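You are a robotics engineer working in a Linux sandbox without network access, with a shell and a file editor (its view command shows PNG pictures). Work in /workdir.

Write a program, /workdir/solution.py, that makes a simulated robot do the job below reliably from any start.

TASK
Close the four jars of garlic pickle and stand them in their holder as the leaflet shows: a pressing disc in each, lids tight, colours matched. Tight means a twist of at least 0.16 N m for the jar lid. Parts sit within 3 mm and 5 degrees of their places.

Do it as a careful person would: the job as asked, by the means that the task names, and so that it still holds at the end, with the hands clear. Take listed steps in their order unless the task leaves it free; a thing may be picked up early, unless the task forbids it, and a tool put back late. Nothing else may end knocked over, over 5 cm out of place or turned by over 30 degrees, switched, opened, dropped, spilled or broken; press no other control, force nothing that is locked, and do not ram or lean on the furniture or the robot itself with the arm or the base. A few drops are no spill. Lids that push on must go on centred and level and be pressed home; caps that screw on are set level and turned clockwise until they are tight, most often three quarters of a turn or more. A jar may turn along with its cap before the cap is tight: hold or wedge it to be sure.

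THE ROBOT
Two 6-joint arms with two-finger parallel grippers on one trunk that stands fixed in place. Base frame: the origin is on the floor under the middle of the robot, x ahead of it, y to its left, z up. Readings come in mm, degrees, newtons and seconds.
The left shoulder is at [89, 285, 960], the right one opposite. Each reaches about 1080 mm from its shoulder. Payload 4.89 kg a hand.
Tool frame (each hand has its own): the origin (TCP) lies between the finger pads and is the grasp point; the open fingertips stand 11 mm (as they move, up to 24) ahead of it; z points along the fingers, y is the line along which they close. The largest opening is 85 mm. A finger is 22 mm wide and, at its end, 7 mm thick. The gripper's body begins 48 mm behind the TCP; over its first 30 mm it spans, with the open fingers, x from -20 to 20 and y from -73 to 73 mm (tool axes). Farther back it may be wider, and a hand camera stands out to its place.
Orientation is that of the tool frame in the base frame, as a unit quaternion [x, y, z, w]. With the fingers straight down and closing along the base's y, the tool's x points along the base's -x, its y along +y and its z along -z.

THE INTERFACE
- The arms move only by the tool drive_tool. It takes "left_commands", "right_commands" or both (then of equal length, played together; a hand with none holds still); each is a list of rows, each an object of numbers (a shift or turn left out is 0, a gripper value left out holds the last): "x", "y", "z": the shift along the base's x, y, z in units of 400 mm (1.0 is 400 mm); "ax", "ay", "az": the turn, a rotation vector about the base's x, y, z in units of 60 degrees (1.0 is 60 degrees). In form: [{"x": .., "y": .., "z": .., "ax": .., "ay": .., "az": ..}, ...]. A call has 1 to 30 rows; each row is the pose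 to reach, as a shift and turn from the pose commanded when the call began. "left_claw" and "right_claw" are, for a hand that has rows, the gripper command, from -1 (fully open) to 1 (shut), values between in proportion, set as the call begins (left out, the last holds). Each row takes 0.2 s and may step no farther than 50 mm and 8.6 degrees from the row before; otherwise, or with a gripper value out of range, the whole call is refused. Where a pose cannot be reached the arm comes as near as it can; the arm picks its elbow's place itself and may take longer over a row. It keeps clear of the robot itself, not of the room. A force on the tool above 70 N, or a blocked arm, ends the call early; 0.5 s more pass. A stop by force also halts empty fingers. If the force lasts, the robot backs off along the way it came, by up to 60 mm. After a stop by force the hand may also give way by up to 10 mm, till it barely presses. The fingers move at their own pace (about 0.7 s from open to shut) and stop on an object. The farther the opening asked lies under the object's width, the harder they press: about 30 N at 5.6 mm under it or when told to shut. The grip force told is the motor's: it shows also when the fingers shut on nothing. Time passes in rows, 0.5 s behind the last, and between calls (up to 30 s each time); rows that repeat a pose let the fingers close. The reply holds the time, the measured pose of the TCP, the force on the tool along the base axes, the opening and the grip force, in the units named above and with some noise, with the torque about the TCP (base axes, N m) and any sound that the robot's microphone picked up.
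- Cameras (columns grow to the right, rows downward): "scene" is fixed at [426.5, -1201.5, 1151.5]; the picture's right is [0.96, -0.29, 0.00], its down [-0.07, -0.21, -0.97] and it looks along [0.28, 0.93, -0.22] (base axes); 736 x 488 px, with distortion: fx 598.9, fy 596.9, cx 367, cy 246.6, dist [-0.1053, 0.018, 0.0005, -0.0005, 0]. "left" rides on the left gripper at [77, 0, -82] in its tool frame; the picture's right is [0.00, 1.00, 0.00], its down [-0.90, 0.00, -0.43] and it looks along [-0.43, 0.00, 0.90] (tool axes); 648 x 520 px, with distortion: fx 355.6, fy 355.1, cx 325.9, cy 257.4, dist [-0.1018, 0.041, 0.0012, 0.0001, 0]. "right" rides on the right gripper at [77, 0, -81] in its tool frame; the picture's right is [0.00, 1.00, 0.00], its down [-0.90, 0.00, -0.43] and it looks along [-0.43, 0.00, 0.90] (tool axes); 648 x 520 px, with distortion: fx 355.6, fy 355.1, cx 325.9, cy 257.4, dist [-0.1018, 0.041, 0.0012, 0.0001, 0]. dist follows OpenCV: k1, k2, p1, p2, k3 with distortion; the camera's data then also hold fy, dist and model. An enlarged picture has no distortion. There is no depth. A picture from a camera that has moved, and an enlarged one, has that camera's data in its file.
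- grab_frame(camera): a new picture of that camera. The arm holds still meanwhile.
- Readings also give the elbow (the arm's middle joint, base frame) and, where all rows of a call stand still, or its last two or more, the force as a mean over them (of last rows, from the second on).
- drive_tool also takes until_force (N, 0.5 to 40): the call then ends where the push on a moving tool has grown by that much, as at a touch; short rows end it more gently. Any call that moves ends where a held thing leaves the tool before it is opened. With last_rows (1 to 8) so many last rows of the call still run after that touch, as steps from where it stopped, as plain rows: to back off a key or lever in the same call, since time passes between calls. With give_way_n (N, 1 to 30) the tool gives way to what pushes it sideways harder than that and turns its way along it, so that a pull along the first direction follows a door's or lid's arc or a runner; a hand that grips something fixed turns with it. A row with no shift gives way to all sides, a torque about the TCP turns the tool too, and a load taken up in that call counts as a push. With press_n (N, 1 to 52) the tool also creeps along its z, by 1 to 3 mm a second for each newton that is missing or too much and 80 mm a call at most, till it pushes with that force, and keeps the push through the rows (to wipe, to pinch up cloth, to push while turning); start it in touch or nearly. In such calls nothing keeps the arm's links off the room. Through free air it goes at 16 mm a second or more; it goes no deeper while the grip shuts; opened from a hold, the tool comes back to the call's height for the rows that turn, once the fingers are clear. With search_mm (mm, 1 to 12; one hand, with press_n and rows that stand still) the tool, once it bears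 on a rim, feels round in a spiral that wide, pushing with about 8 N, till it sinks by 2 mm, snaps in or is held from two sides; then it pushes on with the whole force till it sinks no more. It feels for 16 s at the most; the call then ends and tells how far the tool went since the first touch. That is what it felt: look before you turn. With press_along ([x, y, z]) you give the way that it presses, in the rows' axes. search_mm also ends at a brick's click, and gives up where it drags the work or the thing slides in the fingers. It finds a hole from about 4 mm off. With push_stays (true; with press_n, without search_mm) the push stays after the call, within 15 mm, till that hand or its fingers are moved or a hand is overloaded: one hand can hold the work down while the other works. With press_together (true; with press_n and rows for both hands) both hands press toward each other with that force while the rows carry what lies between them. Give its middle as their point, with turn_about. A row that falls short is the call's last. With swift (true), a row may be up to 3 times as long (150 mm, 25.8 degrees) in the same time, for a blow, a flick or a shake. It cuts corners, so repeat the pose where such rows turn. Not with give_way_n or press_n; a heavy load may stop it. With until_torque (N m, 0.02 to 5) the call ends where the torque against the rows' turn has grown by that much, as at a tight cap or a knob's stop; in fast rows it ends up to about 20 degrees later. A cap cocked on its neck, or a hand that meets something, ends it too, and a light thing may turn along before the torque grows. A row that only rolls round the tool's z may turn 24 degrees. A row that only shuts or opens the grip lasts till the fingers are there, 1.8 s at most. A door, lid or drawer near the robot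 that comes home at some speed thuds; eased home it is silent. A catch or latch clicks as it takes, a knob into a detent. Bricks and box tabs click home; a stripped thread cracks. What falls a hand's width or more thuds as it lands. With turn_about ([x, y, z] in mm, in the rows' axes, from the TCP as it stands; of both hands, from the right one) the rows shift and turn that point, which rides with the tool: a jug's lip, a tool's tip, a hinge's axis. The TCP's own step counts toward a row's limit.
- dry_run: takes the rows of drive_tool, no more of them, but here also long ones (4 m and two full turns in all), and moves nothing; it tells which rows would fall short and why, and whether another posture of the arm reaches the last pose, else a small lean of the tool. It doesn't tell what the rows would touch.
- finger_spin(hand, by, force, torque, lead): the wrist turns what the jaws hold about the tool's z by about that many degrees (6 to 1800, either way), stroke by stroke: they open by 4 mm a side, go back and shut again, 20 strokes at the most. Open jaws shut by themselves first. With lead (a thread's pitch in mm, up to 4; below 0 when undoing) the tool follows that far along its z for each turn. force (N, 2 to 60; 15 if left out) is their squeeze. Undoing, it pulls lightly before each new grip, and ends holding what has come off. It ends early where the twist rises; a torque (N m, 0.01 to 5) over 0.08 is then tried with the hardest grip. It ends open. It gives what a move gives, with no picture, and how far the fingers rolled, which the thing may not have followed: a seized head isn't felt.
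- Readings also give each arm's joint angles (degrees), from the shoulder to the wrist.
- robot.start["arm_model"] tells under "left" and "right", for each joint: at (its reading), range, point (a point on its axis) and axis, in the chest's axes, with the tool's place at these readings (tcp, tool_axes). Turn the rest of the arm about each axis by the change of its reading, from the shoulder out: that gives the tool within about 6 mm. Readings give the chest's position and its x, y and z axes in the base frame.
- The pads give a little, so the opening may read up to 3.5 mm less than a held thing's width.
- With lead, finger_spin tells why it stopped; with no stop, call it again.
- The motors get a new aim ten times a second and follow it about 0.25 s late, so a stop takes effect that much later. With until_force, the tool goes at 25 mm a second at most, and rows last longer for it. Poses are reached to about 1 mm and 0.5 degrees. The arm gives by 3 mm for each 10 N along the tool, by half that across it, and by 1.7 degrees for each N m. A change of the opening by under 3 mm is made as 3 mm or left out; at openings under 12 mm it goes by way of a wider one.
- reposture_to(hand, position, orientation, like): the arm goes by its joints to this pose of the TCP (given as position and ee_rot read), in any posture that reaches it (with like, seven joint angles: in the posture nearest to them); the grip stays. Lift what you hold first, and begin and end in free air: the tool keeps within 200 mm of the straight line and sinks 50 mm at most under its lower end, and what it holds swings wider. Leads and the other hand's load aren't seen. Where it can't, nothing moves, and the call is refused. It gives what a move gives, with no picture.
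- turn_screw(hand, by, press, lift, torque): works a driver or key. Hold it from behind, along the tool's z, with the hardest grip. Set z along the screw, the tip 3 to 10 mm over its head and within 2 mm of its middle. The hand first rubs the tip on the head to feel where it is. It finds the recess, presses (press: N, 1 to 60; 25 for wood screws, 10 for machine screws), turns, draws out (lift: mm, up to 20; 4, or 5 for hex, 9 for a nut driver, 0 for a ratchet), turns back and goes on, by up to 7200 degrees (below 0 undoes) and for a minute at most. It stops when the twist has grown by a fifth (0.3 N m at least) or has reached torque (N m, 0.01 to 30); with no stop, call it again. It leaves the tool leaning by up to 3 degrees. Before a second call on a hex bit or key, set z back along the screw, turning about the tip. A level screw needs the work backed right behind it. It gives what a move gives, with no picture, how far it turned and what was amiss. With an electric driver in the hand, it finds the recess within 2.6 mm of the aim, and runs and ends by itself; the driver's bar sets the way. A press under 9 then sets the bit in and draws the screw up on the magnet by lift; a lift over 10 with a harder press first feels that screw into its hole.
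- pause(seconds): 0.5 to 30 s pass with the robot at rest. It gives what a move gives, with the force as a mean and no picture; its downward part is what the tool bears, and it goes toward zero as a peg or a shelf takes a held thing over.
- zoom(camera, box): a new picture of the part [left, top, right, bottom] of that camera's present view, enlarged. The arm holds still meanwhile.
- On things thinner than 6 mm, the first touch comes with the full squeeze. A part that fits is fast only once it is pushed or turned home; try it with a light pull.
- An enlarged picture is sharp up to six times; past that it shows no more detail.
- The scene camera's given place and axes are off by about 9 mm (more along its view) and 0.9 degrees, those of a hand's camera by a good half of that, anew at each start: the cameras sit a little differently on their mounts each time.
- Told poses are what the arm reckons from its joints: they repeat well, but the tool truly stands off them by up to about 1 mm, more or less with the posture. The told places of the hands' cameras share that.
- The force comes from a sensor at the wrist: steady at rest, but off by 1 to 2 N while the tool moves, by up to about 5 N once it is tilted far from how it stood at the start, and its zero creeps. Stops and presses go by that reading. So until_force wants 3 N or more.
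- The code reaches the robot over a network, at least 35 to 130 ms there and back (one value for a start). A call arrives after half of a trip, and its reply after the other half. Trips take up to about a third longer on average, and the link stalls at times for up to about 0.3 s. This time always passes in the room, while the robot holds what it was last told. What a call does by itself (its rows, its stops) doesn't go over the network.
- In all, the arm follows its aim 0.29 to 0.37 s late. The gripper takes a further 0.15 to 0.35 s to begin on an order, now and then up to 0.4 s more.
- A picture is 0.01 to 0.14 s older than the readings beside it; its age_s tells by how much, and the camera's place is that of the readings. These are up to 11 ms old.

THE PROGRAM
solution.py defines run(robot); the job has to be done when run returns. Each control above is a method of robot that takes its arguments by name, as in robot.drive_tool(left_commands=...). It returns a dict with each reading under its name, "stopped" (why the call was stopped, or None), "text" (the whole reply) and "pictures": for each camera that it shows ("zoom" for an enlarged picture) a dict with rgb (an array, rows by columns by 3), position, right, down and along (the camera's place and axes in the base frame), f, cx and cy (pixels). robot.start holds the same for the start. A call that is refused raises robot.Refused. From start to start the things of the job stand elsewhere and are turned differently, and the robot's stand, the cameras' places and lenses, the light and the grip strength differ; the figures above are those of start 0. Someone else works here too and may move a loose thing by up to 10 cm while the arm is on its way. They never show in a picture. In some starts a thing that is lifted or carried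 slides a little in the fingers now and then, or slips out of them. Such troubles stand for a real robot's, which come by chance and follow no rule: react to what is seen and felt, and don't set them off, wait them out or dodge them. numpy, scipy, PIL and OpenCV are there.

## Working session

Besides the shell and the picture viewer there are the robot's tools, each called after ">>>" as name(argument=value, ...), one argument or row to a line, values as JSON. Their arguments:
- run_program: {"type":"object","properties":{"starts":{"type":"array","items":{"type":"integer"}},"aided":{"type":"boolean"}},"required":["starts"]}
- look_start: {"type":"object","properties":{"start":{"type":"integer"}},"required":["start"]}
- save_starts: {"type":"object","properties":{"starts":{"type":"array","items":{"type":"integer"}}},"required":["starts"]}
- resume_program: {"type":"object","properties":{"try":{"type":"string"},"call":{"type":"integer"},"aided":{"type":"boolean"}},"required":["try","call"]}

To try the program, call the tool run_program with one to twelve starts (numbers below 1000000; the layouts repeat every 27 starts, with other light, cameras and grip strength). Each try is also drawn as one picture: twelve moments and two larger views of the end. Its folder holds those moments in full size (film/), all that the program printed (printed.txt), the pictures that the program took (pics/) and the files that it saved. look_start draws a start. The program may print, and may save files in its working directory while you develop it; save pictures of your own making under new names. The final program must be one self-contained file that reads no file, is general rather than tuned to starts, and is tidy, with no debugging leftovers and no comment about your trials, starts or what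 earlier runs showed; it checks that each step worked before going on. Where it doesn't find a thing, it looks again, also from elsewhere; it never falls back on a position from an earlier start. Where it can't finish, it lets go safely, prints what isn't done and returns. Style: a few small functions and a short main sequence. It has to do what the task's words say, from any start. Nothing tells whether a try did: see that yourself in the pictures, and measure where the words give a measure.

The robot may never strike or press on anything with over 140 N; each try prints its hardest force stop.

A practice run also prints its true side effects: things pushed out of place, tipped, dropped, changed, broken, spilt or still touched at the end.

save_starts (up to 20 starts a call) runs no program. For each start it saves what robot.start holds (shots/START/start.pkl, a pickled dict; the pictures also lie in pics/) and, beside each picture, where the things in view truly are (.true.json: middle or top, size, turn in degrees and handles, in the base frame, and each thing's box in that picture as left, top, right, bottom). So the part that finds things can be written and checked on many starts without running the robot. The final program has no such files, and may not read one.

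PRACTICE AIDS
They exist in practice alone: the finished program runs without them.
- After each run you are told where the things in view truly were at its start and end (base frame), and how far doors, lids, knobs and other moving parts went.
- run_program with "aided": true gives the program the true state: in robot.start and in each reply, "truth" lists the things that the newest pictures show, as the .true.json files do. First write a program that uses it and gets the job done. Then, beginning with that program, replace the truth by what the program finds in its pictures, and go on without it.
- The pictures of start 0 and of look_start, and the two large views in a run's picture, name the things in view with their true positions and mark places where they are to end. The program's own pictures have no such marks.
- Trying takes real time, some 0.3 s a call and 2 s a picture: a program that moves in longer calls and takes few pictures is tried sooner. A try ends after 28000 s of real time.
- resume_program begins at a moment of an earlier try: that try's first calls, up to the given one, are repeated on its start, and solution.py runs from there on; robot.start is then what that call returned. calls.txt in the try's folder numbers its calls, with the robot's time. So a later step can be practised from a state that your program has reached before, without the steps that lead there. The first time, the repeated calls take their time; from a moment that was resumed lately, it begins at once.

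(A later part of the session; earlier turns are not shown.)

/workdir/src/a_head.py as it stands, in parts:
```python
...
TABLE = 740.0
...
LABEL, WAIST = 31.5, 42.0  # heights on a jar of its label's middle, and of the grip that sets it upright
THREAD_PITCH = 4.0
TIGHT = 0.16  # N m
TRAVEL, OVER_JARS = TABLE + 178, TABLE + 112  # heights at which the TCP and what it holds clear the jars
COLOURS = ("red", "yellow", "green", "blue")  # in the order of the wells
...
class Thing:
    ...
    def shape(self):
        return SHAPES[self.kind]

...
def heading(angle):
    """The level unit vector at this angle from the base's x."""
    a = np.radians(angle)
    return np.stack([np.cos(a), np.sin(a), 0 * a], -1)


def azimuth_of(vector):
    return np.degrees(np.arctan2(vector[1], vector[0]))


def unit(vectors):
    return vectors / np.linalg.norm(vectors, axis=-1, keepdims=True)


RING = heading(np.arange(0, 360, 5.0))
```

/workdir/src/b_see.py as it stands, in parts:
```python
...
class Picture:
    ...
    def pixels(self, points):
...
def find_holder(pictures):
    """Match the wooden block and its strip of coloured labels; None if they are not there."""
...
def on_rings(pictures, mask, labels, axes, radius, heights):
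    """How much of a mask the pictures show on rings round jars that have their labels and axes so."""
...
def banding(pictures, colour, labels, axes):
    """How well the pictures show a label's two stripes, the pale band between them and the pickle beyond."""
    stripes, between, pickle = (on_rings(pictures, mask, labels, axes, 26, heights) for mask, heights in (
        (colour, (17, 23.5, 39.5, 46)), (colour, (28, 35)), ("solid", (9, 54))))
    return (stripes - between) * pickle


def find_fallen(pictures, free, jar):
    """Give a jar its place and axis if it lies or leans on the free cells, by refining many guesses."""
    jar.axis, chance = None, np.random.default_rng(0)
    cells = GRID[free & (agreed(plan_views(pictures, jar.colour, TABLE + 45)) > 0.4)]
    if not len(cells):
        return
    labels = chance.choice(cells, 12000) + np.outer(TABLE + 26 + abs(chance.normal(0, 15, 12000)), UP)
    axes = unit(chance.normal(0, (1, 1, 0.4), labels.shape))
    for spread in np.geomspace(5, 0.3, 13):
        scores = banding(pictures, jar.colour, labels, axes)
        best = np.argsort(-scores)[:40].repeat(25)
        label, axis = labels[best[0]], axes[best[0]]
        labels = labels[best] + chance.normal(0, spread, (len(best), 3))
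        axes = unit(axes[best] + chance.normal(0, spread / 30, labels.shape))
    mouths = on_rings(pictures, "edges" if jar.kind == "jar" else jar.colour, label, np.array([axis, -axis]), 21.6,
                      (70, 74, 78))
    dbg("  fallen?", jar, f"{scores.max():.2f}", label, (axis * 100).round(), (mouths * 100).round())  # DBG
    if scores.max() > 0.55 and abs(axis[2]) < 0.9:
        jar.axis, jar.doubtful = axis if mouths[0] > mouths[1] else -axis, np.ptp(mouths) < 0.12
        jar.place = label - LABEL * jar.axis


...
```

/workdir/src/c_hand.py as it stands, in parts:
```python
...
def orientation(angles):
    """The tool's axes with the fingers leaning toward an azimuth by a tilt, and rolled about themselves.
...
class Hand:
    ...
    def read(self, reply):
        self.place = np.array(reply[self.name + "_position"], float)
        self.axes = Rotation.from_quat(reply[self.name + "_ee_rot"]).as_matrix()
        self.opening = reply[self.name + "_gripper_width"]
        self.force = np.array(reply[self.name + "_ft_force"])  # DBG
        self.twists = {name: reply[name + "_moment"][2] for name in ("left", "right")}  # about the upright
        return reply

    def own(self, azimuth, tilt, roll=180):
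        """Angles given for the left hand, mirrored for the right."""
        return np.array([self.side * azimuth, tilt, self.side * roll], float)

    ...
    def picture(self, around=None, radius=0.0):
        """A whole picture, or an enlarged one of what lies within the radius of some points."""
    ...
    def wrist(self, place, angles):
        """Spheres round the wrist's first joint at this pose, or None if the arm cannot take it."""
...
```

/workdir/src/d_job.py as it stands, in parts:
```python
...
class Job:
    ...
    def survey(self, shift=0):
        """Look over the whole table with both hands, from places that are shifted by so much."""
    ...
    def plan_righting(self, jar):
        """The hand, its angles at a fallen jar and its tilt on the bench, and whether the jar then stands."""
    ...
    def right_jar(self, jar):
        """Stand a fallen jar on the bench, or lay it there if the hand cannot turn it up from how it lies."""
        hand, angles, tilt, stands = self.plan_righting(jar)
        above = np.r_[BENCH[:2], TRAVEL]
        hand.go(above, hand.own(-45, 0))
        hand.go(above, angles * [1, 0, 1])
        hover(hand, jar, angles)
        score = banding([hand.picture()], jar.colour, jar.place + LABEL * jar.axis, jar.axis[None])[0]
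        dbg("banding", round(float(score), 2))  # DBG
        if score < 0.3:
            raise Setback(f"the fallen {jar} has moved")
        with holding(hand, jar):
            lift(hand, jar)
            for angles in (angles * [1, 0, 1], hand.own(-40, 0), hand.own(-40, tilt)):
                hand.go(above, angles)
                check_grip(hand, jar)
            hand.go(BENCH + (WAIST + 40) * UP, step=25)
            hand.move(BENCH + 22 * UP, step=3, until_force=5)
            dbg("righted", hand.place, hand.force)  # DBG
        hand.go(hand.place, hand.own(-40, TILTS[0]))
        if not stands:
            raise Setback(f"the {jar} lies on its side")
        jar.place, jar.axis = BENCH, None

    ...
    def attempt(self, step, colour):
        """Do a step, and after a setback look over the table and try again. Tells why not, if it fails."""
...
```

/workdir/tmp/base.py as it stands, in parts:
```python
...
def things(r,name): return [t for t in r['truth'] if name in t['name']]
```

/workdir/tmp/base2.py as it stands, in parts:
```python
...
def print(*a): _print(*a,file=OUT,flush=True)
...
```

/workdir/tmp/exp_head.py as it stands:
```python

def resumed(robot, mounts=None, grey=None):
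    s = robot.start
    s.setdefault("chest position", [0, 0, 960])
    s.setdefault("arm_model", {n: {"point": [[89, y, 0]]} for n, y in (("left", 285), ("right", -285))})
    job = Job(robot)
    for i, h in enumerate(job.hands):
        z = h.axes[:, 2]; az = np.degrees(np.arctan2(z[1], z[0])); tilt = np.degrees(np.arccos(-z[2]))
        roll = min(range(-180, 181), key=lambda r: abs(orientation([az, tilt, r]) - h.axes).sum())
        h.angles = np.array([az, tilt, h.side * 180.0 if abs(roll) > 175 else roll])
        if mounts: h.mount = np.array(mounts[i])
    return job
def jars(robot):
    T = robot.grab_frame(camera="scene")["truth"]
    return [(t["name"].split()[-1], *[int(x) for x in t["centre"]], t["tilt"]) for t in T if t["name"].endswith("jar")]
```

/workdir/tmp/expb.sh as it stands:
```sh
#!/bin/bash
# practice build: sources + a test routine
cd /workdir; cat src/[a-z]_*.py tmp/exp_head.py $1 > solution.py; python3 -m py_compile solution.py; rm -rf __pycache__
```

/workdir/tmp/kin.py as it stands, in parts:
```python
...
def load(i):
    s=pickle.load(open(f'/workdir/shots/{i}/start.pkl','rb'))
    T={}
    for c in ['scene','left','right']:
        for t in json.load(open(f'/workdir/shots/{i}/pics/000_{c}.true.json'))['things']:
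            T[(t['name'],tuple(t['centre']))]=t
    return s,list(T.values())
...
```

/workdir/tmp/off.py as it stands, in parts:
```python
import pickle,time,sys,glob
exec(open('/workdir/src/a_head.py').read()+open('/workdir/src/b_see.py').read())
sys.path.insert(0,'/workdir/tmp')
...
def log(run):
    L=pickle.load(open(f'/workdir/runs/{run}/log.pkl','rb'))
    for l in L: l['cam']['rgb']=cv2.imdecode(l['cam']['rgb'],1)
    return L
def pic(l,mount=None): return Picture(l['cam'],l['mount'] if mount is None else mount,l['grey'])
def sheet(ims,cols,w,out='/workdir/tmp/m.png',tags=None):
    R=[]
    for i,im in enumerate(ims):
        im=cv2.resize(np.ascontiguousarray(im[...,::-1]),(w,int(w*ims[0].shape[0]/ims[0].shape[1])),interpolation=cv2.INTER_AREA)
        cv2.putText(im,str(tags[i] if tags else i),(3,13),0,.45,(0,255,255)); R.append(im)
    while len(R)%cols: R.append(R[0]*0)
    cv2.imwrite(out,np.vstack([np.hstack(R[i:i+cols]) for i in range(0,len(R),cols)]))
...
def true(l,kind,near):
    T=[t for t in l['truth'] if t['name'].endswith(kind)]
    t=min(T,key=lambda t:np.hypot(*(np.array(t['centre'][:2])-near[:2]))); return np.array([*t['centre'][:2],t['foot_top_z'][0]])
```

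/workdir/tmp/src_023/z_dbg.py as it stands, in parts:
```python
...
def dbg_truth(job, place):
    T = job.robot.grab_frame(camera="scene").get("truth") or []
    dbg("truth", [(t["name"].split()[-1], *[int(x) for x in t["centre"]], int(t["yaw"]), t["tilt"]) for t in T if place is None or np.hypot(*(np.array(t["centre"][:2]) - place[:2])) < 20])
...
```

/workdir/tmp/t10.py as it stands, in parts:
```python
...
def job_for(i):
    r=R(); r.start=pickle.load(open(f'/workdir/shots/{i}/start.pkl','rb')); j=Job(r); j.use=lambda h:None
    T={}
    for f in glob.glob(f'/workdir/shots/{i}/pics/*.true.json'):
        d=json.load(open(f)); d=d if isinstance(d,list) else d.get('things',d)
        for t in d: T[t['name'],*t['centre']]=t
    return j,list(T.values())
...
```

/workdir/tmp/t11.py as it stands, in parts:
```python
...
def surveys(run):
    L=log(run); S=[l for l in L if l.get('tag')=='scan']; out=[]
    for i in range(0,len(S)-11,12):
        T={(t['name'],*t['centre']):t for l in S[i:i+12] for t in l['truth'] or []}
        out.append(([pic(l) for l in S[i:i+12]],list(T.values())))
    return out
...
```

```bash
cd /workdir; grep -n "def wrist" -A16 tmp/src_023/c_hand.py; cat > tmp/t30.py <<'E'
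exec(open('/workdir/tmp/t10.py').read().split("if __name__")[0])
j,T=job_for(0)
# roll of last joint versus command, for normal poses
for hand in j.hands:
    print(hand.name)
    for tilt in (-40,-20,0,25,54):
        s=''
        for az in (170,130,90,50,10,-45,-110,-150,-200,-250,-300):
            angles=hand.own(az,tilt); place=np.array([700,30,800.])
            axes = orientation(angles)
            centre = place - 242 * axes[:, 2] - hand.shoulder
            bearing = azimuth_of(centre) + hand.side * np.degrees(np.arcsin(134 / np.hypot(*centre[:2])))
            across = heading(bearing + 90)
            link = unit(np.cross(axes[:, 2], across))
            roll = azimuth_of([axes[:, 0] @ link, axes[:, 0] @ across])
            r2= roll+360 * round((angles[0] - roll) / 360)
            s+=f' {az}:{r2:.0f}{"" if hand.wrist(place,angles) is not None else "X"}'
        print(tilt,s)
E
python3 tmp/t30.py
```

```text
136:    def wrist(self, place, angles):
137-        """Spheres round the wrist's first joint at this pose, or None if the arm cannot take it."""
138-        axes = orientation(angles)
139-        centre = place - 242 * axes[:, 2] - self.shoulder
140-        bearing = np.degrees(np.arctan2(centre[1], centre[0]) + self.side * np.arcsin(134 / np.hypot(*centre[:2])))
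141-        across = heading(bearing + 90)
142-        link = np.cross(axes[:, 2], across)
143-        link /= np.linalg.norm(link)
144-        joint = centre - 100 * link
145-        roll = np.degrees(np.arctan2(axes[:, 0] @ across, axes[:, 0] @ link))
146-        if np.hypot(joint @ heading(bearing), joint[2]) > 808 or self.side * roll > -11:
147-            return None
148-        return np.c_[self.shoulder + joint + np.outer([0, 50, 100, 145], self.side * across), np.full(4, 55)]
149-
150-    def crowding(self, shape, place, angles, obstacles):
151-        """How near the hand comes to groups of columns (x, y, radius, top) at a grasp: 0 is free, inf out of reach."""
152-        tcp = grasp_point(shape, place, angles)
left
-40  170:191X 130:153X 90:105X 50:48X 10:20X -45:-15X -110:-69 -150:-131 -200:-179 -250:-227 -300:-301
-20  170:192X 130:150X 90:107X 50:63X 10:26X -45:-20 -110:-82 -150:-126 -200:-179 -250:-231 -300:-287
0  170:191X 130:151X 90:111X 50:71X 10:31X -45:-24 -110:-89 -150:-129 -200:-179 -250:-229 -300:-279
25  170:189X 130:157X 90:122X 50:76X 10:32X -45:-25 -110:-98 -150:-139 -200:-179 -250:-219 -300:-271
54  170:185X 130:167X 90:147X 50:79X 10:23X -45:-18 -110:-125 -150:-157 -200:-180X -250:-202X -300:-253
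right
-40  170:-194X 130:-157X 90:-112X 50:-53X 10:-22X -45:13X -110:64 -150:126 -200:175 -250:222 -300:296
-20  170:-196X 130:-154X 90:-112X 50:-67X 10:-30X -45:17 -110:77 -150:122 -200:174 -250:227 -300:282
0  170:-195X 130:-155X 90:-115X 50:-75X 10:-35X -45:20 -110:85 -150:125 -200:175 -250:225 -300:275
25  170:-192X 130:-160X 90:-126X 50:-81X 10:-36X -45:21 -110:93 -150:135 -200:176 -250:216 -300:267
54  170:-187X 130:-168X 90:-149X 50:-89X 10:-26X -45:15 -110:116 -150:154 -200:178X -250:201X -300:245
```

```bash
cd /workdir; cat > tmp/t31.py <<'E'
exec(open('/workdir/tmp/t11.py').read().split("if __name__")[0])
exec(open('/workdir/tmp/t10.py').read().split("if __name__")[0])
def dbg(*a): print(*a)
src=''.join(open(f'/workdir/src/{f}').read() for f in ('a_head.py','b_see.py','c_hand.py','d_job.py')); exec(src)
def dbg_survey(j): print([(str(t),None if t.place is None else t.place.round(), t.axis) for t in j.things.values() if not t.seated])
for run,kinds in (('023_start10','closed jar'),('023_start11','jar'),('023_start14','closed jar'),('018_start0','jar')):
    S=surveys(run); print('###',run,len(S))
    P,T=S[-1]
    print([(t['name'].split()[-1],np.round(t['centre']),t['tilt'],t['yaw']) for t in T if t['name'].endswith('jar') and t['tilt']>10][:1])
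    j,_=job_for(0); j.holder=find_holder(P)
    for h in j.hands: h.mount=np.ones(6)
    j.scan=lambda hand,shift: P[:6] if hand.name=='left' else P[6:]
    for (k,c),t in list(j.things.items()):
        if k=='jar': t.kind=kinds
        elif kinds!='jar': del j.things[k,c]
    t0=time.time(); j.survey(); print('t',time.time()-t0)
    for t in j.things.values():
        if t.axis is not None:
            t0=time.time(); j.plan_righting(t); print('t',time.time()-t0, t.doubtful)
E
python3 tmp/t31.py
```

```text
### 023_start10 6
[('jar', array([620., -36., 766.]), 90, -36.0)]
holder [864.  58. -92.] [864.  58. -92.]
  fallen? red closed jar 0.50 [849.41 171.37 754.72] [-92.   3. -39.] [ 0. 79.]
  fallen? yellow closed jar 0.69 [623.63 -29.56 766.13] [60. 80. -1.] [  1. 100.]
  fallen? green closed jar 0.33 [864.1   40.13 808.39] [  7. -87.  48.] [68.  1.]
  fallen? blue closed jar 0.42 [835.93 -42.95 746.33] [-96.   6. -26.] [ 0. 58.]
[('red closed jar', None, None), ('yellow closed jar', array([643.,  -4., 766.]), array([-0.6 , -0.8 ,  0.01])), ('green closed jar', None, None), ('blue closed jar', None, None)]
t 6.6716673374176025
righting 0.5 left [-127.01  -35.    180.  ] 54.496578419487776 True
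t 0.393690824508667 False
### 023_start11 5
[('jar', array([ 831., -207.,  766.]), 90, 58.0)]
holder [864.  58. -90.] [864.  58. -90.]
  fallen? red jar 0.91 [ 824.75 -200.74  766.69] [ 86. -51.  -6.] [60. 45.]
  fallen? yellow jar 0.18 [764.25 290.04 775.31] [88. 47.  7.] [27. 66.]
  fallen? green jar 0.15 [826.2   14.34 816.56] [98. -1. 22.] [47. 42.]
  fallen? blue jar 0.36 [838.23 -59.8  744.42] [98. -3. 19.] [51. 31.]
  found white [950. 468.] 1.0
  found white [1020. -232.] 1.0
  found white [ 762. -340.] 1.0
  found white [820. 366.] 1.0
  found green [ 992. -112.] 0.94
  found yellow [ 886. -246.] 0.91
  found red [960. 232.] 0.9
  found blue [942. 338.] 0.89
  found solid [736. 164.] 0.8
  found solid [ 774. -264.] 0.8
  found solid [742. 274.] 0.72
[('red jar', array([ 798., -185.,  769.]), array([ 0.86, -0.51, -0.06])), ('yellow jar', array([742., 274., 740.]), None), ('green jar', array([736., 164., 740.]), None), ('blue jar', array([ 774., -264.,  740.]), None), ('red disc', array([950., 468., 740.]), None), ('yellow disc', array([820., 366., 740.]), None), ('green disc', array([1020., -232.,  740.]), None), ('blue disc', array([ 762., -340.,  740.]), None), ('red lid', array([960., 232., 740.]), None), ('yellow lid', array([ 886., -246.,  740.]), None), ('green lid', array([ 992., -112.,  740.]), None), ('blue lid', array([942., 338., 740.]), None)]
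t 7.837965250015259
righting 45.3 right [ 329.09  -25.   -180.  ] 68.6658603810252 True
t 0.22654461860656738 False
### 023_start14 5
[('jar', array([857., 171., 777.]), 70, 160.0)]
holder [ 910.   42. -106.] [ 910.   42. -106.]
  fallen? red closed jar 0.93 [849.16 171.49 774.13] [93. -7. 35.] [100.   0.]
  fallen? yellow closed jar 0.52 [901.48  75.91 748.46] [ 85. -19.  49.] [72.  0.]
  fallen? green closed jar 0.35 [889.42   9.99 801.71] [67.  2. 74.] [77. 34.]
  fallen? blue closed jar 0.46 [857.79 -63.71 747.94] [-91.  24. -34.] [ 0. 61.]
[('red closed jar', array([820., 174., 763.]), array([ 0.93, -0.07,  0.35])), ('yellow closed jar', None, None), ('green closed jar', None, None), ('blue closed jar', None, None)]
t 6.65945029258728
righting 150.0 left [-184.57    0.    180.  ] 20.621834189348874 False
t 0.11197614669799805 False
### 018_start0 4
[('jar', array([629., 387., 766.]), 90, -48.0)]
holder [906.  46. -94.] [906.  46. -94.]
  fallen? red jar 0.58 [891.99 156.99 750.33] [-96.   8. -25.] [36. 63.]
  fallen? yellow jar 0.56 [891.91  79.99 746.89] [-86.   5. -51.] [45. 62.]
  fallen? green jar 0.74 [620.54 380.67 766.24] [-75. -66.   4.] [41. 57.]
  fallen? blue jar 0.34 [867.93 -58.36 756.  ] [ 99. -12.  -3.] [62. 39.]
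  found white [1000.  416.] 1.0
  found white [ 812. -346.] 1.0
  found white [972. 350.] 1.0
  found white [ 862. -268.] 0.99
  found green [ 886. -180.] 0.96
  found red [868. 256.] 0.93
  found yellow [ 994. -278.] 0.92
  found blue [866. 334.] 0.91
  found solid [ 792. -264.] 0.8
[('red jar', array([862., 159., 742.]), array([ 0.96, -0.08,  0.25])), ('yellow jar', array([865.,  81., 731.]), array([ 0.86, -0.05,  0.51])), ('green jar', array([597., 360., 768.]), array([ 0.75,  0.66, -0.04])), ('blue jar', array([ 792., -264.,  740.]), None), ('red disc', array([1000.,  416.,  740.]), None), ('yellow disc', array([972., 350., 740.]), None), ('green disc', array([ 862., -268.,  740.]), None), ('blue disc', array([ 812., -346.,  740.]), None), ('red lid', array([868., 256., 740.]), None), ('yellow lid', array([ 994., -278.,  740.]), None), ('green lid', array([ 886., -180.,  740.]), None), ('blue lid', array([866., 334., 740.]), None)]
t 7.924668312072754
righting 541.8 left [-184.69    0.    180.  ] 14.574968917212416 False
t 0.12112188339233398 False
righting 436.6 left [-183.02   -5.    180.  ] 25.35341507456573 False
t 0.1876974105834961 False
righting 2.5 left [-318.84  -35.    180.  ] 57.46638757171583 True
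t 0.3563723564147949 False
```

```bash
cd /workdir; python3 - <<'E'
import re
p='src/b_see.py'; s=open(p).read()
s=s.replace("""        scores = banding(pictures, jar.colour, labels, axes)
        best""","""        lowest = labels[:, 2] - LABEL * abs(axes[:, 2]) - jar.shape.radius * np.hypot(axes[:, 0], axes[:, 1])
        scores = banding(pictures, jar.colour, labels, axes) * (lowest > TABLE - 4)
        best""")
open(p,'w').write(s)
E
python3 tmp/t31.py | grep -E "###|fallen|righting"; for r in 023_start10 023_start11 023_start14 018_start0; do echo "## $r"; grep -n -m1 -B3 -A4 SETBACK runs/$r/out.txt | cut -c1-220; grep mount runs/$r/out.txt; done
```

```text
### 023_start10 6
  fallen? red closed jar 0.42 [842.31 170.61 763.39] [-100.    5.    4.] [ 0. 80.]
  fallen? yellow closed jar 0.69 [623.39 -29.53 766.23] [60. 80. -2.] [  1. 100.]
  fallen? green closed jar 0.33 [864.36  39.96 808.17] [  6. -87.  49.] [68.  1.]
  fallen? blue closed jar 0.35 [856.81 -20.92 807.87] [ 10. -99.   8.] [90.  0.]
righting 1.0 left [-127.17  -35.    180.  ] 53.97563086582116 True
### 023_start11 5
  fallen? red jar 0.91 [ 824.95 -200.95  766.3 ] [ 85. -52.  -7.] [60. 45.]
  fallen? yellow jar 0.18 [763.97 290.07 775.02] [88. 48.  6.] [27. 66.]
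  fallen? green jar 0.25 [835.    20.9  765.69] [99.  6. -9.] [60. 43.]
  fallen? blue jar 0.15 [951.25 354.32 777.08] [31. 51. 80.] [26. 66.]
righting 46.0 right [ 328.87  -25.   -180.  ] 68.81587848980848 True
### 023_start14 5
  fallen? red closed jar 0.93 [849.16 171.53 774.28] [93. -7. 36.] [100.   0.]
  fallen? yellow closed jar 0.38 [893.49  85.09 767.62] [-96.  22. -18.] [ 0. 75.]
  fallen? green closed jar 0.36 [890.43   9.43 802.62] [64.  0. 77.] [78. 34.]
  fallen? blue closed jar 0.42 [874.2  -62.48 803.38] [ 52. -12.  85.] [82. 55.]
righting 150.0 left [-184.55    0.    180.  ] 20.972576538115973 False
### 018_start0 4
  fallen? red jar 0.49 [886.7  155.98 763.65] [ 99. -10.  -0.] [63. 40.]
  fallen? yellow jar 0.41 [882.73  81.61 763.57] [ 99. -12.   5.] [65. 41.]
  fallen? green jar 0.74 [620.51 380.6  766.31] [-75. -66.   4.] [42. 57.]
  fallen? blue jar 0.12 [1040.33  186.6   796.77] [-35.  12. -93.] [51. 17.]
righting 2.4 left [-318.55  -35.    180.  ] 57.42742208883173 True
## 023_start10
112-400 look#77 c269 blue lid [1027.7  352.5  740. ] moved [-0.3  0.5  0. ] s 1.24 err [ 0.7 -1.5  0. ] tilt 0 yaw -83
113-405 held#78 c273 blue lid [1027.6  352.4  740. ] moved [-0.1 -0.1  0. ] s 1.22 err [ 0.6 -1.6  0. ] tilt 0 yaw -83
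114-408   ! left call 275 stopped in row 5 (left hand): the held thing left the tool; the commanded pose is now the measured one 
115:412 SETBACK the left hand did not get there: stopped in row 5 (left hand): the held thing left the tool; the commanded pose is now the measured one
116-412 truth [('holder', 858, 60, 752, -93, 0), ('jar', 872, 168, 785, -124, 0), ('disc', 861, -49, 815, -79, 0), ('jar', 868, 96, 785, -98, 0), ('disc', 872, 170, 815, -100, 0), ('jar', 864, 25, 785, -129, 0), ('disc',
117-412 == add_lid blue
118-439 holder [864.  58. -92.] [863.4  58.8 -92.1]
119-439   found blue [1026.  368.] 0.9
20 mount left [ 1.8  0.1  9.6 -0.1 -0.2 -0.2] [864.3  58.  -92.3]
54 mount right [ 1.5 -0.2 14.   0.4 -0.   0.2] [863.4  58.8 -92.1]
## 023_start11
19-79 look#20 c49 red jar [ 763.5 -170.5  740. ] moved [-0.5 -0.5  0. ] s 0.89 err [0.5 0.5 0. ] tilt 0 yaw -100
20-86 held#21 c53 red jar [ 763.7 -170.2  740. ] moved [0.2 0.3 0. ] s 0.83 err [0.7 0.8 0. ] tilt 0 yaw -100
21-92   ! right call 56 stopped in row 5 (right hand): the held thing left the tool; the commanded pose is now the measured one {'heard': 'thud'}
22:95 SETBACK the right hand did not get there: stopped in row 5 (right hand): the held thing left the tool; the commanded pose is now the measured one
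23-95 truth [('holder', 856, 56, 752, -90, 0), ('jar', 831, -207, 766, 58, 90), ('disc', 761, -339, 749, -75, 0), ('jar', 739, 274, 779, -97, 0), ('disc', 819, 365, 749, -89, 0), ('jar', 734, 163, 779, -57, 0), ('disc', 
24-95 == stand_jar red
25-125 holder [864.  60. -90.] [864.2  56.9 -90.9]
26-125   found white [950. 468.] 1.0
20 mount left [ 1.7  3.7 -2.2  0.4 -0.1 -0. ] [863.   57.7 -90.8]
55 mount right [-6.   2.3 -8.1  0.8  0.2  0.5] [864.2  56.9 -90.9]
## 023_start14
152-656 look#92 c385 red closed jar [668.7  30.  740. ] moved [-1.1 -0.1  0. ] s 1.36 err [-0.3  0.   0. ] tilt 0 yaw -106
153-663 held#93 c389 red closed jar [668.6  29.8 740. ] moved [-0.1 -0.2  0. ] s 1.28 err [-0.4 -0.2  0. ] tilt 0 yaw -106
154-669   ! left call 392 stopped in row 7 (left hand): the held thing left the tool; the commanded pose is now the measured one {'heard': 'thud'}
155:672 SETBACK the left hand did not get there: stopped in row 7 (left hand): the held thing left the tool; the commanded pose is now the measured one
156-672 truth [('holder', 903, 43, 752, -106, 0), ('jar', 857, 171, 777, 160, 70), ('disc', 901, 6, 815, -61, 0), ('jar', 919, 75, 785, -157, 0), ('disc', 919, 75, 815, -86, 0), ('jar', 900, 6, 785, -151, 0), ('disc', 88
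157-672 == stand_jar red
158-700 holder [ 910.   42. -106.] [900.   44.2 -97.8]
159-700   found solid [838. 168.] 0.54
21 mount left [-1.9 -0.8  3.7 -0.2  0.1  0. ] [899.6  43.6 -97.4]
58 mount right [ 1.7  1.6  4.6 -0.1  0.2  0.4] [900.   44.2 -97.8]
## 018_start0
35-139 look#31 c89 green jar [774.8 136.7 740. ] moved [0.8 0.7 0. ] s 0.57 err [-1.2 -0.3  0. ] tilt 0 yaw -104
36-146 held#32 c93 green jar [775.  136.7 740. ] moved [0.2 0.  0. ] s 0.57 err [-1.   0.7  0. ] tilt 0 yaw -104
37-150   ! left call 95 stopped in row 5 (left hand): the held thing left the tool; the commanded pose is now the measured one 
38:153 SETBACK the left hand did not get there: stopped in row 5 (left hand): the held thing left the tool; the commanded pose is now the measured one
39-153 truth [('holder', 900, 45, 752, -95, 0), ('jar', 916, 152, 785, -95, 0), ('disc', 811, -347, 749, -118, 0), ('jar', 910, 80, 785, -108, 0), ('jar', 629, 387, 766, -48, 90), ('disc', 862, -267, 749, -116, 0), ('jar
40-153 == stand_jar green
41-180 holder [906.  46. -94.] [905.9  44.4 -94.1]
42-180   found white [972. 350.] 1.0
21 mount left [-2.3  4.5  8.7  0.1  0.6 -0.1] [905.9  44.4 -94.3]
57 mount right [ -8.1   4.7 -11.9  -0.1  -0.7  -0.4] [905.9  44.4 -94.1]
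```

```bash
cd /workdir; grep -n "SETBACK" -B4 runs/023_start10/out.txt | sed -n 6,14p | cut -c1-200; grep -n "==" runs/023_start10/out.txt | tail -12; for x in "023_start10 524,530" "023_start11 55,61" "023_start14 391,397" "018_start0 94,100"; do set -- $x; echo $1; sed -n "$2p" runs/$1/calls.txt | cut -c1-160; done; python3 - <<'E'
import json,glob
d=json.load(open(glob.glob('/workdir/shots/0/pics/*scene*.true.json')[0])); print(d[:3] if isinstance(d,list) else d)
E
```

```text
--
187-805 plan 0.3 left [-46.  25. 180.] [-78.  25. 180.]
188-810 look#115 c520 yellow closed jar [670.7  29.1 740. ] moved [ 1.1 -0.9  0. ] s 1.35 err [-0.3 -1.9  0. ] tilt 0 yaw -69
189-816 held#116 c524 yellow closed jar [670.9  28.9 740. ] moved [ 0.2 -0.2  0. ] s 1.29 err [-0.1 -2.1  0. ] tilt 0 yaw -69
190-820   ! left call 526 stopped in row 5 (left hand): the held thing left the tool; the commanded pose is now the measured one 
191:823 SETBACK the left hand did not get there: stopped in row 5 (left hand): the held thing left the tool; the commanded pose is now the measured one
--
195-848   found solid [632. -22.] 0.56
196-848 survey#128 [('closed jar', 'yellow', 632, -22)]
94:338 == add_lid yellow
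102:367 == add_lid green
110:391 == add_lid blue
117:412 == add_lid blue
128:471 == tighten red
153:624 == stand_jar red
161:654 == tighten yellow
186:805 == stand_jar yellow
193:823 == stand_jar yellow
201:860 == stand_jar yellow
209:899 == stand_jar yellow
217:941 == stand_jar yellow
023_start10
524 816.5 s zoom
525 818.2 s drive_tool
526 819.6 s drive_tool
527 821.2 s drive_tool
528 823.1 s drive_tool
529 823.2 s grab_frame
530 825.0 s drive_tool
023_start11
55 90.0 s drive_tool
56 91.5 s drive_tool
57 93.2 s drive_tool
58 95.1 s drive_tool
59 95.2 s grab_frame
60 98.5 s drive_tool
61 100.8 s drive_tool
023_start14
391 666.9 s drive_tool
392 668.9 s drive_tool
393 670.5 s drive_tool
394 672.5 s drive_tool
395 672.7 s grab_frame
396 675.2 s drive_tool
397 675.3 s grab_frame
018_start0
94 148.1 s drive_tool
95 149.5 s drive_tool
96 151.0 s drive_tool
97 152.9 s drive_tool
98 153.0 s grab_frame
99 155.1 s drive_tool
100 155.2 s grab_frame
{'time_s': 0.0, 'things': [{'name': 'wooden jar holder', 'centre': [899.0, 45.0, 752.0], 'size': [300.0, 92.0, 24.0], 'yaw': -94.0, 'tilt': 0, 'foot_top_z': [740.0, 764.0], 'box': [374, 272, 448, 319]}, {'name': 'pickle jar', 'centre': [789.0, -88.0, 779.0], 'size': [52.0, 52.0, 79.0], 'yaw': -95.0, 'tilt': 0, 'foot_top_z': [740.0, 819.0], 'box': [366, 282, 392, 325]}, {'name': 'pressing disc', 'centre': [811.0, -347.0, 749.0], 'size': [35.0, 35.0, 18.0], 'yaw': -118.0, 'tilt': 0, 'foot_top_z': [740.0, 758.0], 'box': [428, 358, 449, 374]}, {'name': 'pickle jar', 'centre': [739.0, 257.0, 779.0], 'size': [52.0, 52.0, 79.0], 'yaw': -74.0, 'tilt': 0, 'foot_top_z': [740.0, 819.0], 'box': [310, 250, 331, 282]}, {'name': 'pressing disc', 'centre': [972.0, 351.0, 749.0], 'size': [35.0, 35.0, 18.0], 'yaw': -110.0, 'tilt': 0, 'foot_top_z': [740.0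, 758.0], 'box': [388, 259, 400, 267]}, {'name': 'pickle jar', 'centre': [776.0, 137.0, 779.0], 'size': [52.0, 52.0, 79.0], 'yaw': -104.0, 'tilt': 0, 'foot_top_z': [740.0, 819.0], 'box': [334, 260, 357, 295]}, {'name': 'pressing disc', 'centre': [862.0, -267.0, 749.0], 'size': [35.0, 35.0, 18.0], 'yaw': -116.0, 'tilt': 0, 'foot_top_z': [740.0, 758.0], 'box': [438, 339, 458, 352]}, {'name': 'pickle jar', 'centre': [792.0, -264.0, 779.0], 'size': [52.0, 52.0, 79.0], 'yaw': -93.0, 'tilt': 0, 'foot_top_z': [740.0, 819.0], 'box': [396, 307, 426, 358]}, {'name': 'pressing disc', 'centre': [1000.0, 417.0, 749.0], 'size': [35.0, 35.0, 18.0], 'yaw': -121.0, 'tilt': 0, 'foot_top_z': [740.0, 758.0], 'box': [390, 254, 402, 261]}, {'name': 'jar lid', 'centre': [870.0, 257.0, 747.0], 'size': [50.0, 50.0, 14.0], 'yaw': -84.0, 'tilt': 0, 'foot_top_z': [740.0, 753.0], 'box': [359, 269, 378, 279]}, {'name': 'jar lid', 'centre': [996.0, -278.0, 747.0], 'size': [50.0, 50.0, 14.0], 'yaw': -76.0, 'tilt': 0, 'foot_top_z': [740.0, 753.0], 'box': [501, 331, 529, 348]}, {'name': 'jar lid', 'centre': [888.0, -181.0, 747.0], 'size': [50.0, 50.0, 14.0], 'yaw': -98.0, 'tilt': 0, 'foot_top_z': [740.0, 753.0], 'box': [428, 321, 454, 336]}, {'name': 'jar lid', 'centre': [867.0, 335.0, 747.0], 'size': [50.0, 50.0, 14.0], 'yaw': -103.0, 'tilt': 0, 'foot_top_z': [740.0, 753.0], 'box': [351, 263, 369, 272]}]}
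```

```bash
cd /workdir; cat > tmp/e_fall.py <<'E'

CASES = {823: ([[1.8,0.1,9.6,-0.1,-0.2,-0.2],[1.5,-0.2,14,0.4,0,0.2]], [863.4,58.8,-92.1], "yellow", ["closed jar","closed jar","capped jar","capped jar"], [1,0,1,1]),
 95: ([[1.7,3.7,-2.2,0.4,-0.1,0],[-6,2.3,-8.1,0.8,0.2,0.5]], [864.2,56.9,-90.9], "red", ["jar"]*4, [0,0,0,0]),
 672: ([[-1.9,-0.8,3.7,-0.2,0.1,0],[1.7,1.6,4.6,-0.1,0.2,0.4]], [900,44.2,-97.8], "red", ["closed jar","capped jar","capped jar","capped jar"], [0,1,1,1]),
 152: ([[-2.3,4.5,8.7,0.1,0.6,-0.1],[-8.1,4.7,-11.9,-0.1,-0.7,-0.4]], [905.9,44.4,-94.1], "green", ["jar"]*4, [1,1,0,0])}
def _run(robot):
    mounts, holder, colour, kinds, seated = CASES[min(CASES, key=lambda c: abs(c - robot.start["clock"]))]
    job = resumed(robot, mounts); job.holder = np.array(holder)
    for c, k, s in zip(COLOURS, kinds, seated):
        t = job.things["jar", c]; t.kind = k; t.seated = bool(s)
        if k != "jar": del job.things["disc", c], job.things["lid", c]
    dbg("result", job.attempt(job.stand_jar, colour))
    dbg_truth(job, None)
E
tmp/expb.sh tmp/e_fall.py
```

```text
(no output)
```

>>> resume_program(
  try="023_start11",
  call=58,
  aided=true,
)

```text
start 11: the program ran to its end; ended at 412 s after 190 calls; force stops 0; side effects: none; picture: runs/024_start11/film.png
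truly, at the start (base frame, mm): wooden jar holder middle [855.0, 57.0, 752.0], turned -91.0 degrees; pickle jar middle [763.0, -171.0, 779.0], turned -100.0 degrees; pressing disc middle [761.0, -339.0, 749.0], turned -75.0 degrees; pickle jar middle [739.0, 274.0, 779.0], turned -97.0 degrees; pressing disc middle [819.0, 365.0, 749.0], turned -89.0 degrees; pickle jar middle [734.0, 163.0, 779.0], turned -57.0 degrees; pressing disc middle [1017.0, -231.0, 749.0], turned -125.0 degrees; pickle jar middle [773.0, -264.0, 779.0], turned -97.0 degrees; pressing disc middle [949.0, 467.0, 749.0], turned -99.0 degrees; jar lid middle [959.0, 232.0, 747.0], turned -88.0 degrees; jar lid middle [884.0, -245.0, 747.0], turned -105.0 degrees; jar lid middle [992.0, -111.0, 747.0], turned -90.0 degrees; jar lid middle [943.0, 338.0, 747.0], turned -85.0 degrees
truly, at the end (base frame, mm): wooden jar holder middle [856.0, 56.0, 752.0], turned -90.0 degrees; pickle jar middle [865.0, 164.0, 785.0], turned -161.0 degrees; pressing disc middle [761.0, -339.0, 749.0], turned -75.0 degrees; pickle jar middle [739.0, 274.0, 779.0], turned -97.0 degrees; pressing disc middle [819.0, 365.0, 749.0], turned -89.0 degrees; pickle jar middle [734.0, 163.0, 779.0], turned -57.0 degrees; pressing disc middle [1017.0, -231.0, 749.0], turned -125.0 degrees; pickle jar middle [773.0, -264.0, 779.0], turned -97.0 degrees; pressing disc middle [949.0, 467.0, 749.0], turned -99.0 degrees; jar lid middle [959.0, 232.0, 747.0], turned -88.0 degrees; jar lid middle [884.0, -245.0, 747.0], turned -105.0 degrees; jar lid middle [992.0, -111.0, 747.0], turned -90.0 degrees; jar lid middle [943.0, 338.0, 747.0], turned -85.0 degrees; leaflet middle [1185.0, 149.0, 873.0], turned -97.0 degrees
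```

```bash
cd /workdir; cut -c1-230 runs/024_start11/out.txt | grep -v " found "
```

```text
0 == stand_jar red
125 holder [864.  56. -90.] [864.2  56.9 -90.9]
125   fallen? red jar 0.93 [ 825.  -202.1  766.7] [-84.  54.   3.] [45. 58.]
125   fallen? yellow jar 0.16 [762.9 291.2 774.4] [-85. -52.  -2.] [66. 28.]
125   fallen? green jar 0.23 [835.   20.4 765.8] [-99.  -7.   9.] [42. 61.]
125   fallen? blue jar 0.17 [949.2 354.8 778.1] [22. 50. 84.] [30. 66.]
125 survey#11 [('jar', 'red', 798, -185), ('jar', 'yellow', 742, 274), ('jar', 'green', 736, 164), ('jar', 'blue', 774, -264), ('disc', 'red', 950, 468), ('disc', 'yellow', 820, 366), ('disc', 'green', 1020, -232), ('disc', 'blue'
125 righting 62.0 right [ 327.5  -25.  -180. ] 66.71523399836228 True
151 banding 0.36
182 righted [670.2  30.  784.6] [0.  1.8 1.4]
188 plan -1.0 left [-46.  25. 180.] [-46.  25. 180.]
197 look#13 c51 red jar [687.8  29.  740. ] moved [17.8 -1.   0. ] s 0.22 err [-44.2  18.    0. ] tilt 0 yaw 116
197 SETBACK the red jar is not where it should be
197 truth [('holder', 856, 56, 752, -90, 0), ('jar', 732, 11, 779, 116, 0), ('disc', 761, -339, 749, -75, 0), ('jar', 739, 274, 779, -97, 0), ('disc', 819, 365, 749, -89, 0), ('jar', 734, 163, 779, -57, 0), ('disc', 1017, -231, 74
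198 == stand_jar red
224 holder [864.  56. -90.] [864.2  56.9 -90.9]
224   fallen? red jar 0.14 [734.8 -18.2 775.5] [ 23. -97.   6.] [26. 65.]
224   fallen? yellow jar 0.17 [755.3 297.6 780.2] [53. 85.  9.] [28. 66.]
224   fallen? green jar 0.13 [823.   21.3 765.6] [89. 46. -3.] [47. 39.]
224   fallen? blue jar 0.15 [951.4 353.2 778. ] [33. 47. 82.] [27. 67.]
224 survey#25 [('jar', 'red', 736, 12), ('jar', 'yellow', 742, 274), ('jar', 'green', 736, 164), ('jar', 'blue', 774, -264), ('disc', 'red', 950, 468), ('disc', 'yellow', 820, 366), ('disc', 'green', 1020, -232), ('disc', 'blue', 
224 plan -0.8 left [-46.  25. 180.] [-46.  25. 180.]
240 look#26 c82 red jar [731.4  13.1 740. ] moved [-4.6  1.1  0. ] s 0.89 err [-0.6  2.1  0. ] tilt 0 yaw 116
247 held#27 c86 red jar [732.3  13.8 740. ] moved [0.9 0.7 0. ] s 0.90 err [-0.7  1.8  0. ] tilt 0 yaw 116
250   ! left call 88 stopped in row 5 (left hand): the held thing left the tool; the commanded pose is now the measured one 
254 SETBACK the left hand did not get there: stopped in row 5 (left hand): the held thing left the tool; the commanded pose is now the measured one
254 truth [('holder', 856, 56, 752, -90, 0), ('jar', 695, -63, 766, 155, 90), ('disc', 761, -339, 749, -75, 0), ('jar', 739, 274, 779, -97, 0), ('disc', 819, 365, 749, -89, 0), ('jar', 734, 163, 779, -57, 0), ('disc', 1017, -231, 
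254 == stand_jar red
280 holder [864.  56. -90.] [864.2  56.9 -90.9]
280   fallen? red jar 0.90 [700.5 -54.3 766.4] [42. 91.  1.] [42. 63.]
280   fallen? yellow jar 0.17 [763.7 286.8 781.6] [82. 57.  7.] [28. 67.]
280   fallen? green jar 0.13 [823.2  21.7 765.9] [89. 45. -1.] [50. 32.]
280   fallen? blue jar 0.17 [950.  354.2 777.2] [-24. -51. -82.] [69. 29.]
280 survey#39 [('jar', 'red', 713, -25), ('jar', 'yellow', 742, 274), ('jar', 'green', 736, 164), ('jar', 'blue', 774, -264), ('disc', 'red', 950, 468), ('disc', 'yellow', 820, 366), ('disc', 'green', 1020, -232), ('disc', 'blue',
280 righting 0.9 left [-114.9  -35.   180. ] 55.857688277175654 True
301 banding 0.22
301 SETBACK the fallen red jar has moved
301 truth [('holder', 856, 56, 752, -90, 0), ('jar', 695, -63, 766, 155, 90), ('disc', 761, -339, 749, -75, 0), ('jar', 739, 274, 779, -97, 0), ('disc', 819, 365, 749, -89, 0), ('jar', 734, 163, 779, -57, 0), ('disc', 1017, -231, 
303 == stand_jar red
332 holder [864.  60. -90.] [864.2  56.9 -90.9]
332   fallen? red jar 0.90 [700.1 -54.1 766.4] [-40. -91.  -4.] [64. 41.]
332   fallen? yellow jar 0.34 [837.8  93.8 763.5] [100.   1.  -2.] [61. 44.]
332   fallen? green jar 0.24 [836.5  31.4 767.3] [-100.    0.   -2.] [44. 53.]
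332   fallen? blue jar 0.30 [834.8 -47.2 765.3] [100.   1.  -5.] [57. 41.]
332 survey#52 [('jar', 'red', 712, -25), ('jar', 'yellow', 742, 272), ('jar', 'green', 736, 164), ('jar', 'blue', 776, -262), ('disc', 'red', 950, 468), ('disc', 'yellow', 820, 366), ('disc', 'green', 1020, -232), ('disc', 'blue',
332 righting 2.3 left [-113.9  -35.   180. ] 57.296279677426625 True
354 banding 0.35
377 righted [670.4  30.  783.9] [1.  0.  3.8]
384 plan -1.0 left [-46.  25. 180.] [-46.  25. 180.]
387 look#54 c172 red jar [673.2  28.6 740. ] moved [ 3.2 -1.4  0. ] s 0.87 err [-0.8  1.6  0. ] tilt 0 yaw -162
394 held#55 c176 red jar [673.9  29.2 740. ] moved [0.8 0.6 0. ] s 0.89 err [-0.1  2.2  0. ] tilt 0 yaw -162
398 held#56 c179 red jar [674.   28.4 856.3] moved [0. 0. 0.] s 0.91 was 0.89 err [0.  1.4 0.3] tilt 0 yaw -162
400 look#57 c181 red well [864.4 165.6 746. ] moved [-1.5  0.7  0. ] s 1.33 
402 held#58 c183 red jar [864.4 165.1 855.6] moved [0. 0. 0.] s 0.88 was 0.89 err [-0.6  2.1 -0.4] tilt 0 yaw -161
407 down red jar [ 0.6 -0.2 -0. ] [-0.2  0.2  0.2]
412 look#59 c189 red jar [865.1 165.3 746. ] moved [ 0.8 -0.4  0. ] s 0.91 err [0.1 1.3 0. ] tilt 0 yaw -161
412 result None
412 truth [('holder', 856, 56, 752, -90, 0), ('jar', 865, 164, 785, -161, 0), ('disc', 761, -339, 749, -75, 0), ('jar', 739, 274, 779, -97, 0), ('disc', 819, 365, 749, -89, 0), ('jar', 734, 163, 779, -57, 0), ('disc', 1017, -231, 
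412 end; calls 190 real 318
```

View /workdir/runs/024_start11/film.png

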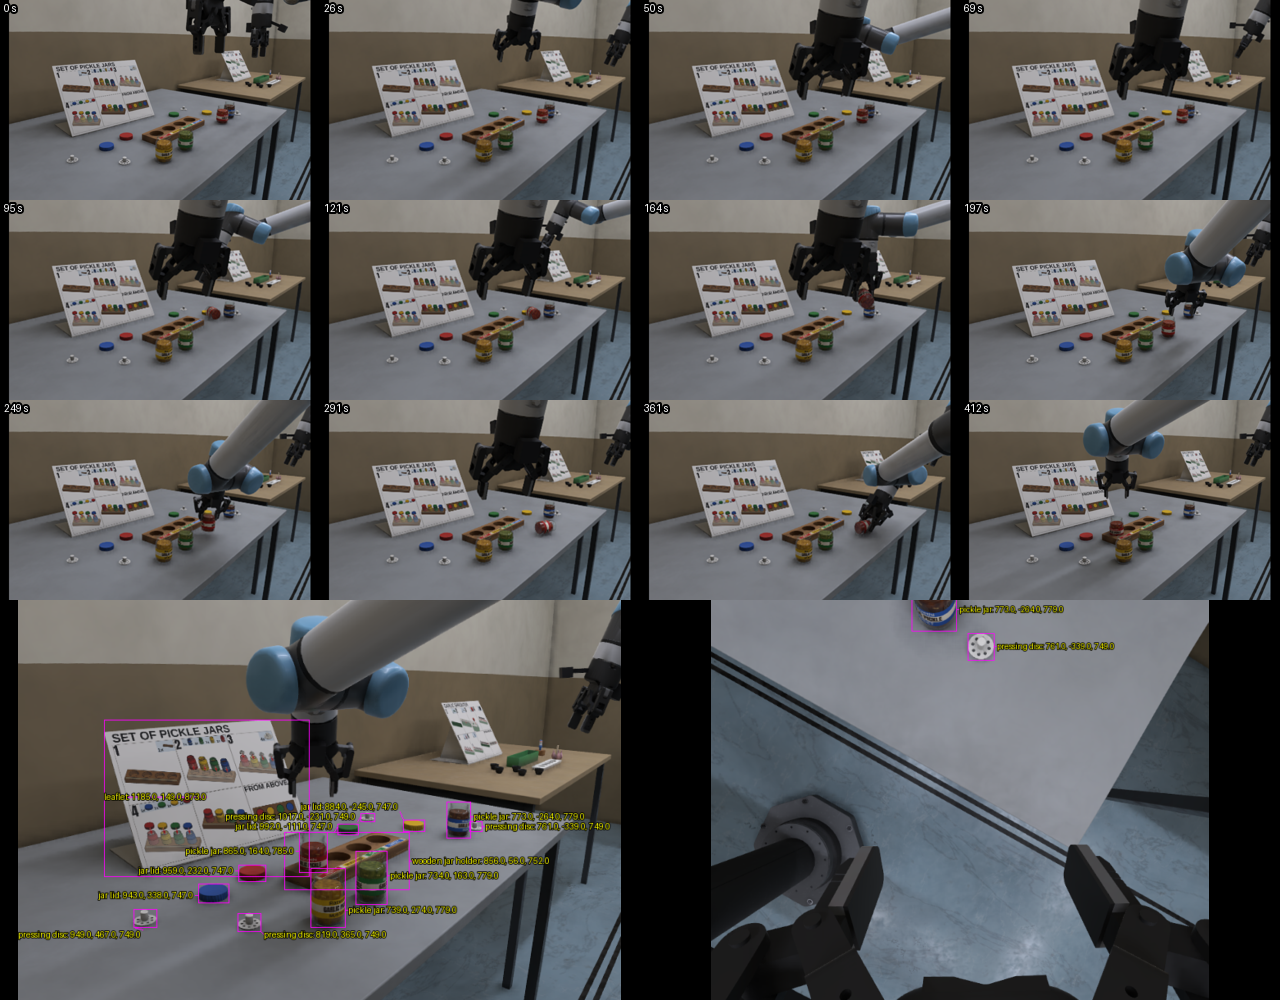

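```bash
cd /workdir; cat > tmp/t32.py <<'E'
exec(open('/workdir/tmp/off.py').read())
L=log('024_start11')
idx=[i for i,l in enumerate(L) if 'tag' not in l]; print(idx)
C=[([825,-202.1,766.7],[.84,-.54,-.03]),([700.5,-54.3,766.4],[-.42,-.91,-.01]),([700.1,-54.1,766.4],[-.4,-.91,-.04])]
ims=[]
for i,(lab,ax) in zip(idx,C):
    l=L[i]; p=pic(l); lab=np.array(lab); ax=unit(np.array([ax])); im=l['cam']['rgb'].copy()
    for m,hs in (('red',(17,23.5,39.5,46,28,35)),('solid',(9,54))):
        print([round(float(on_rings([p],m,lab,ax,26,(h,))[0]),2) for h in hs],end=' ')
    print()
    aside = unit(np.cross(ax, p.place - lab)); arc = 26 * RING[[-13, -7, 0, 7, 13], :2] @ np.stack([np.cross(aside, ax), aside], 1)
    for h in (9,17,23.5,28,35,39.5,46,54):
        for u in p.pixels((lab+(h-LABEL)*ax)[:,None]+arc)[0]: cv2.circle(im,(int(u[0]),int(u[1])),2,(0,255,0),-1)
    ims.append(im)
sheet(ims,3,500)
E
python3 tmp/t32.py
```

```text
[12, 40, 53]
[0.85, 0.7, 0.98, 0.8, 0.0, 0.2] [0.0, 1.0] 
[0.66, 0.43, 0.6, 0.6, 0.08, 0.37] [0.61, 0.8] 
[1.0, 0.71, 0.85, 0.45, 0.0, 0.4] [0.45, 0.8] 
```

View /workdir/tmp/m.png

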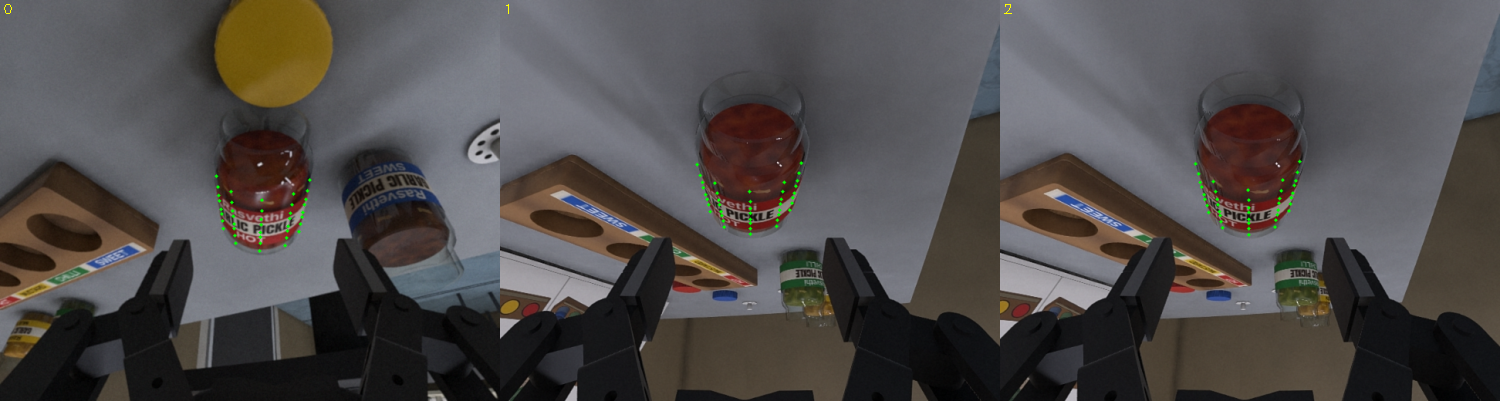

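```bash
cd /workdir; python3 - <<'E'
p='src/d_job.py'; s=open(p).read()
s=s.replace("""        score = banding([hand.picture()], jar.colour, jar.place + LABEL * jar.axis, jar.axis[None])[0]
        dbg("banding", round(float(score), 2))  # DBG
        if score < 0.3:
""","""        seen = on_rings([hand.picture()], jar.colour, jar.place + LABEL * jar.axis, jar.axis[None], 26, STRIPES)[0]
        dbg("stripes", round(float(seen), 2))  # DBG
        if seen < 0.3:
""")
open(p,'w').write(s)
p='src/b_see.py'; s=open(p).read()
s=s.replace("(colour, (17, 23.5, 39.5, 46)), (colour","(colour, STRIPES), (colour")
open(p,'w').write(s)
p='src/a_head.py'; s=open(p).read()
s=s.replace("THREAD_PITCH = 4.0\n","STRIPES = (17.0, 23.5, 39.5, 46.0)  # heights at which a label has its colour\nTHREAD_PITCH = 4.0\n")
open(p,'w').write(s)
E
tmp/expb.sh tmp/e_fall.py
```

```text
(no output)
```

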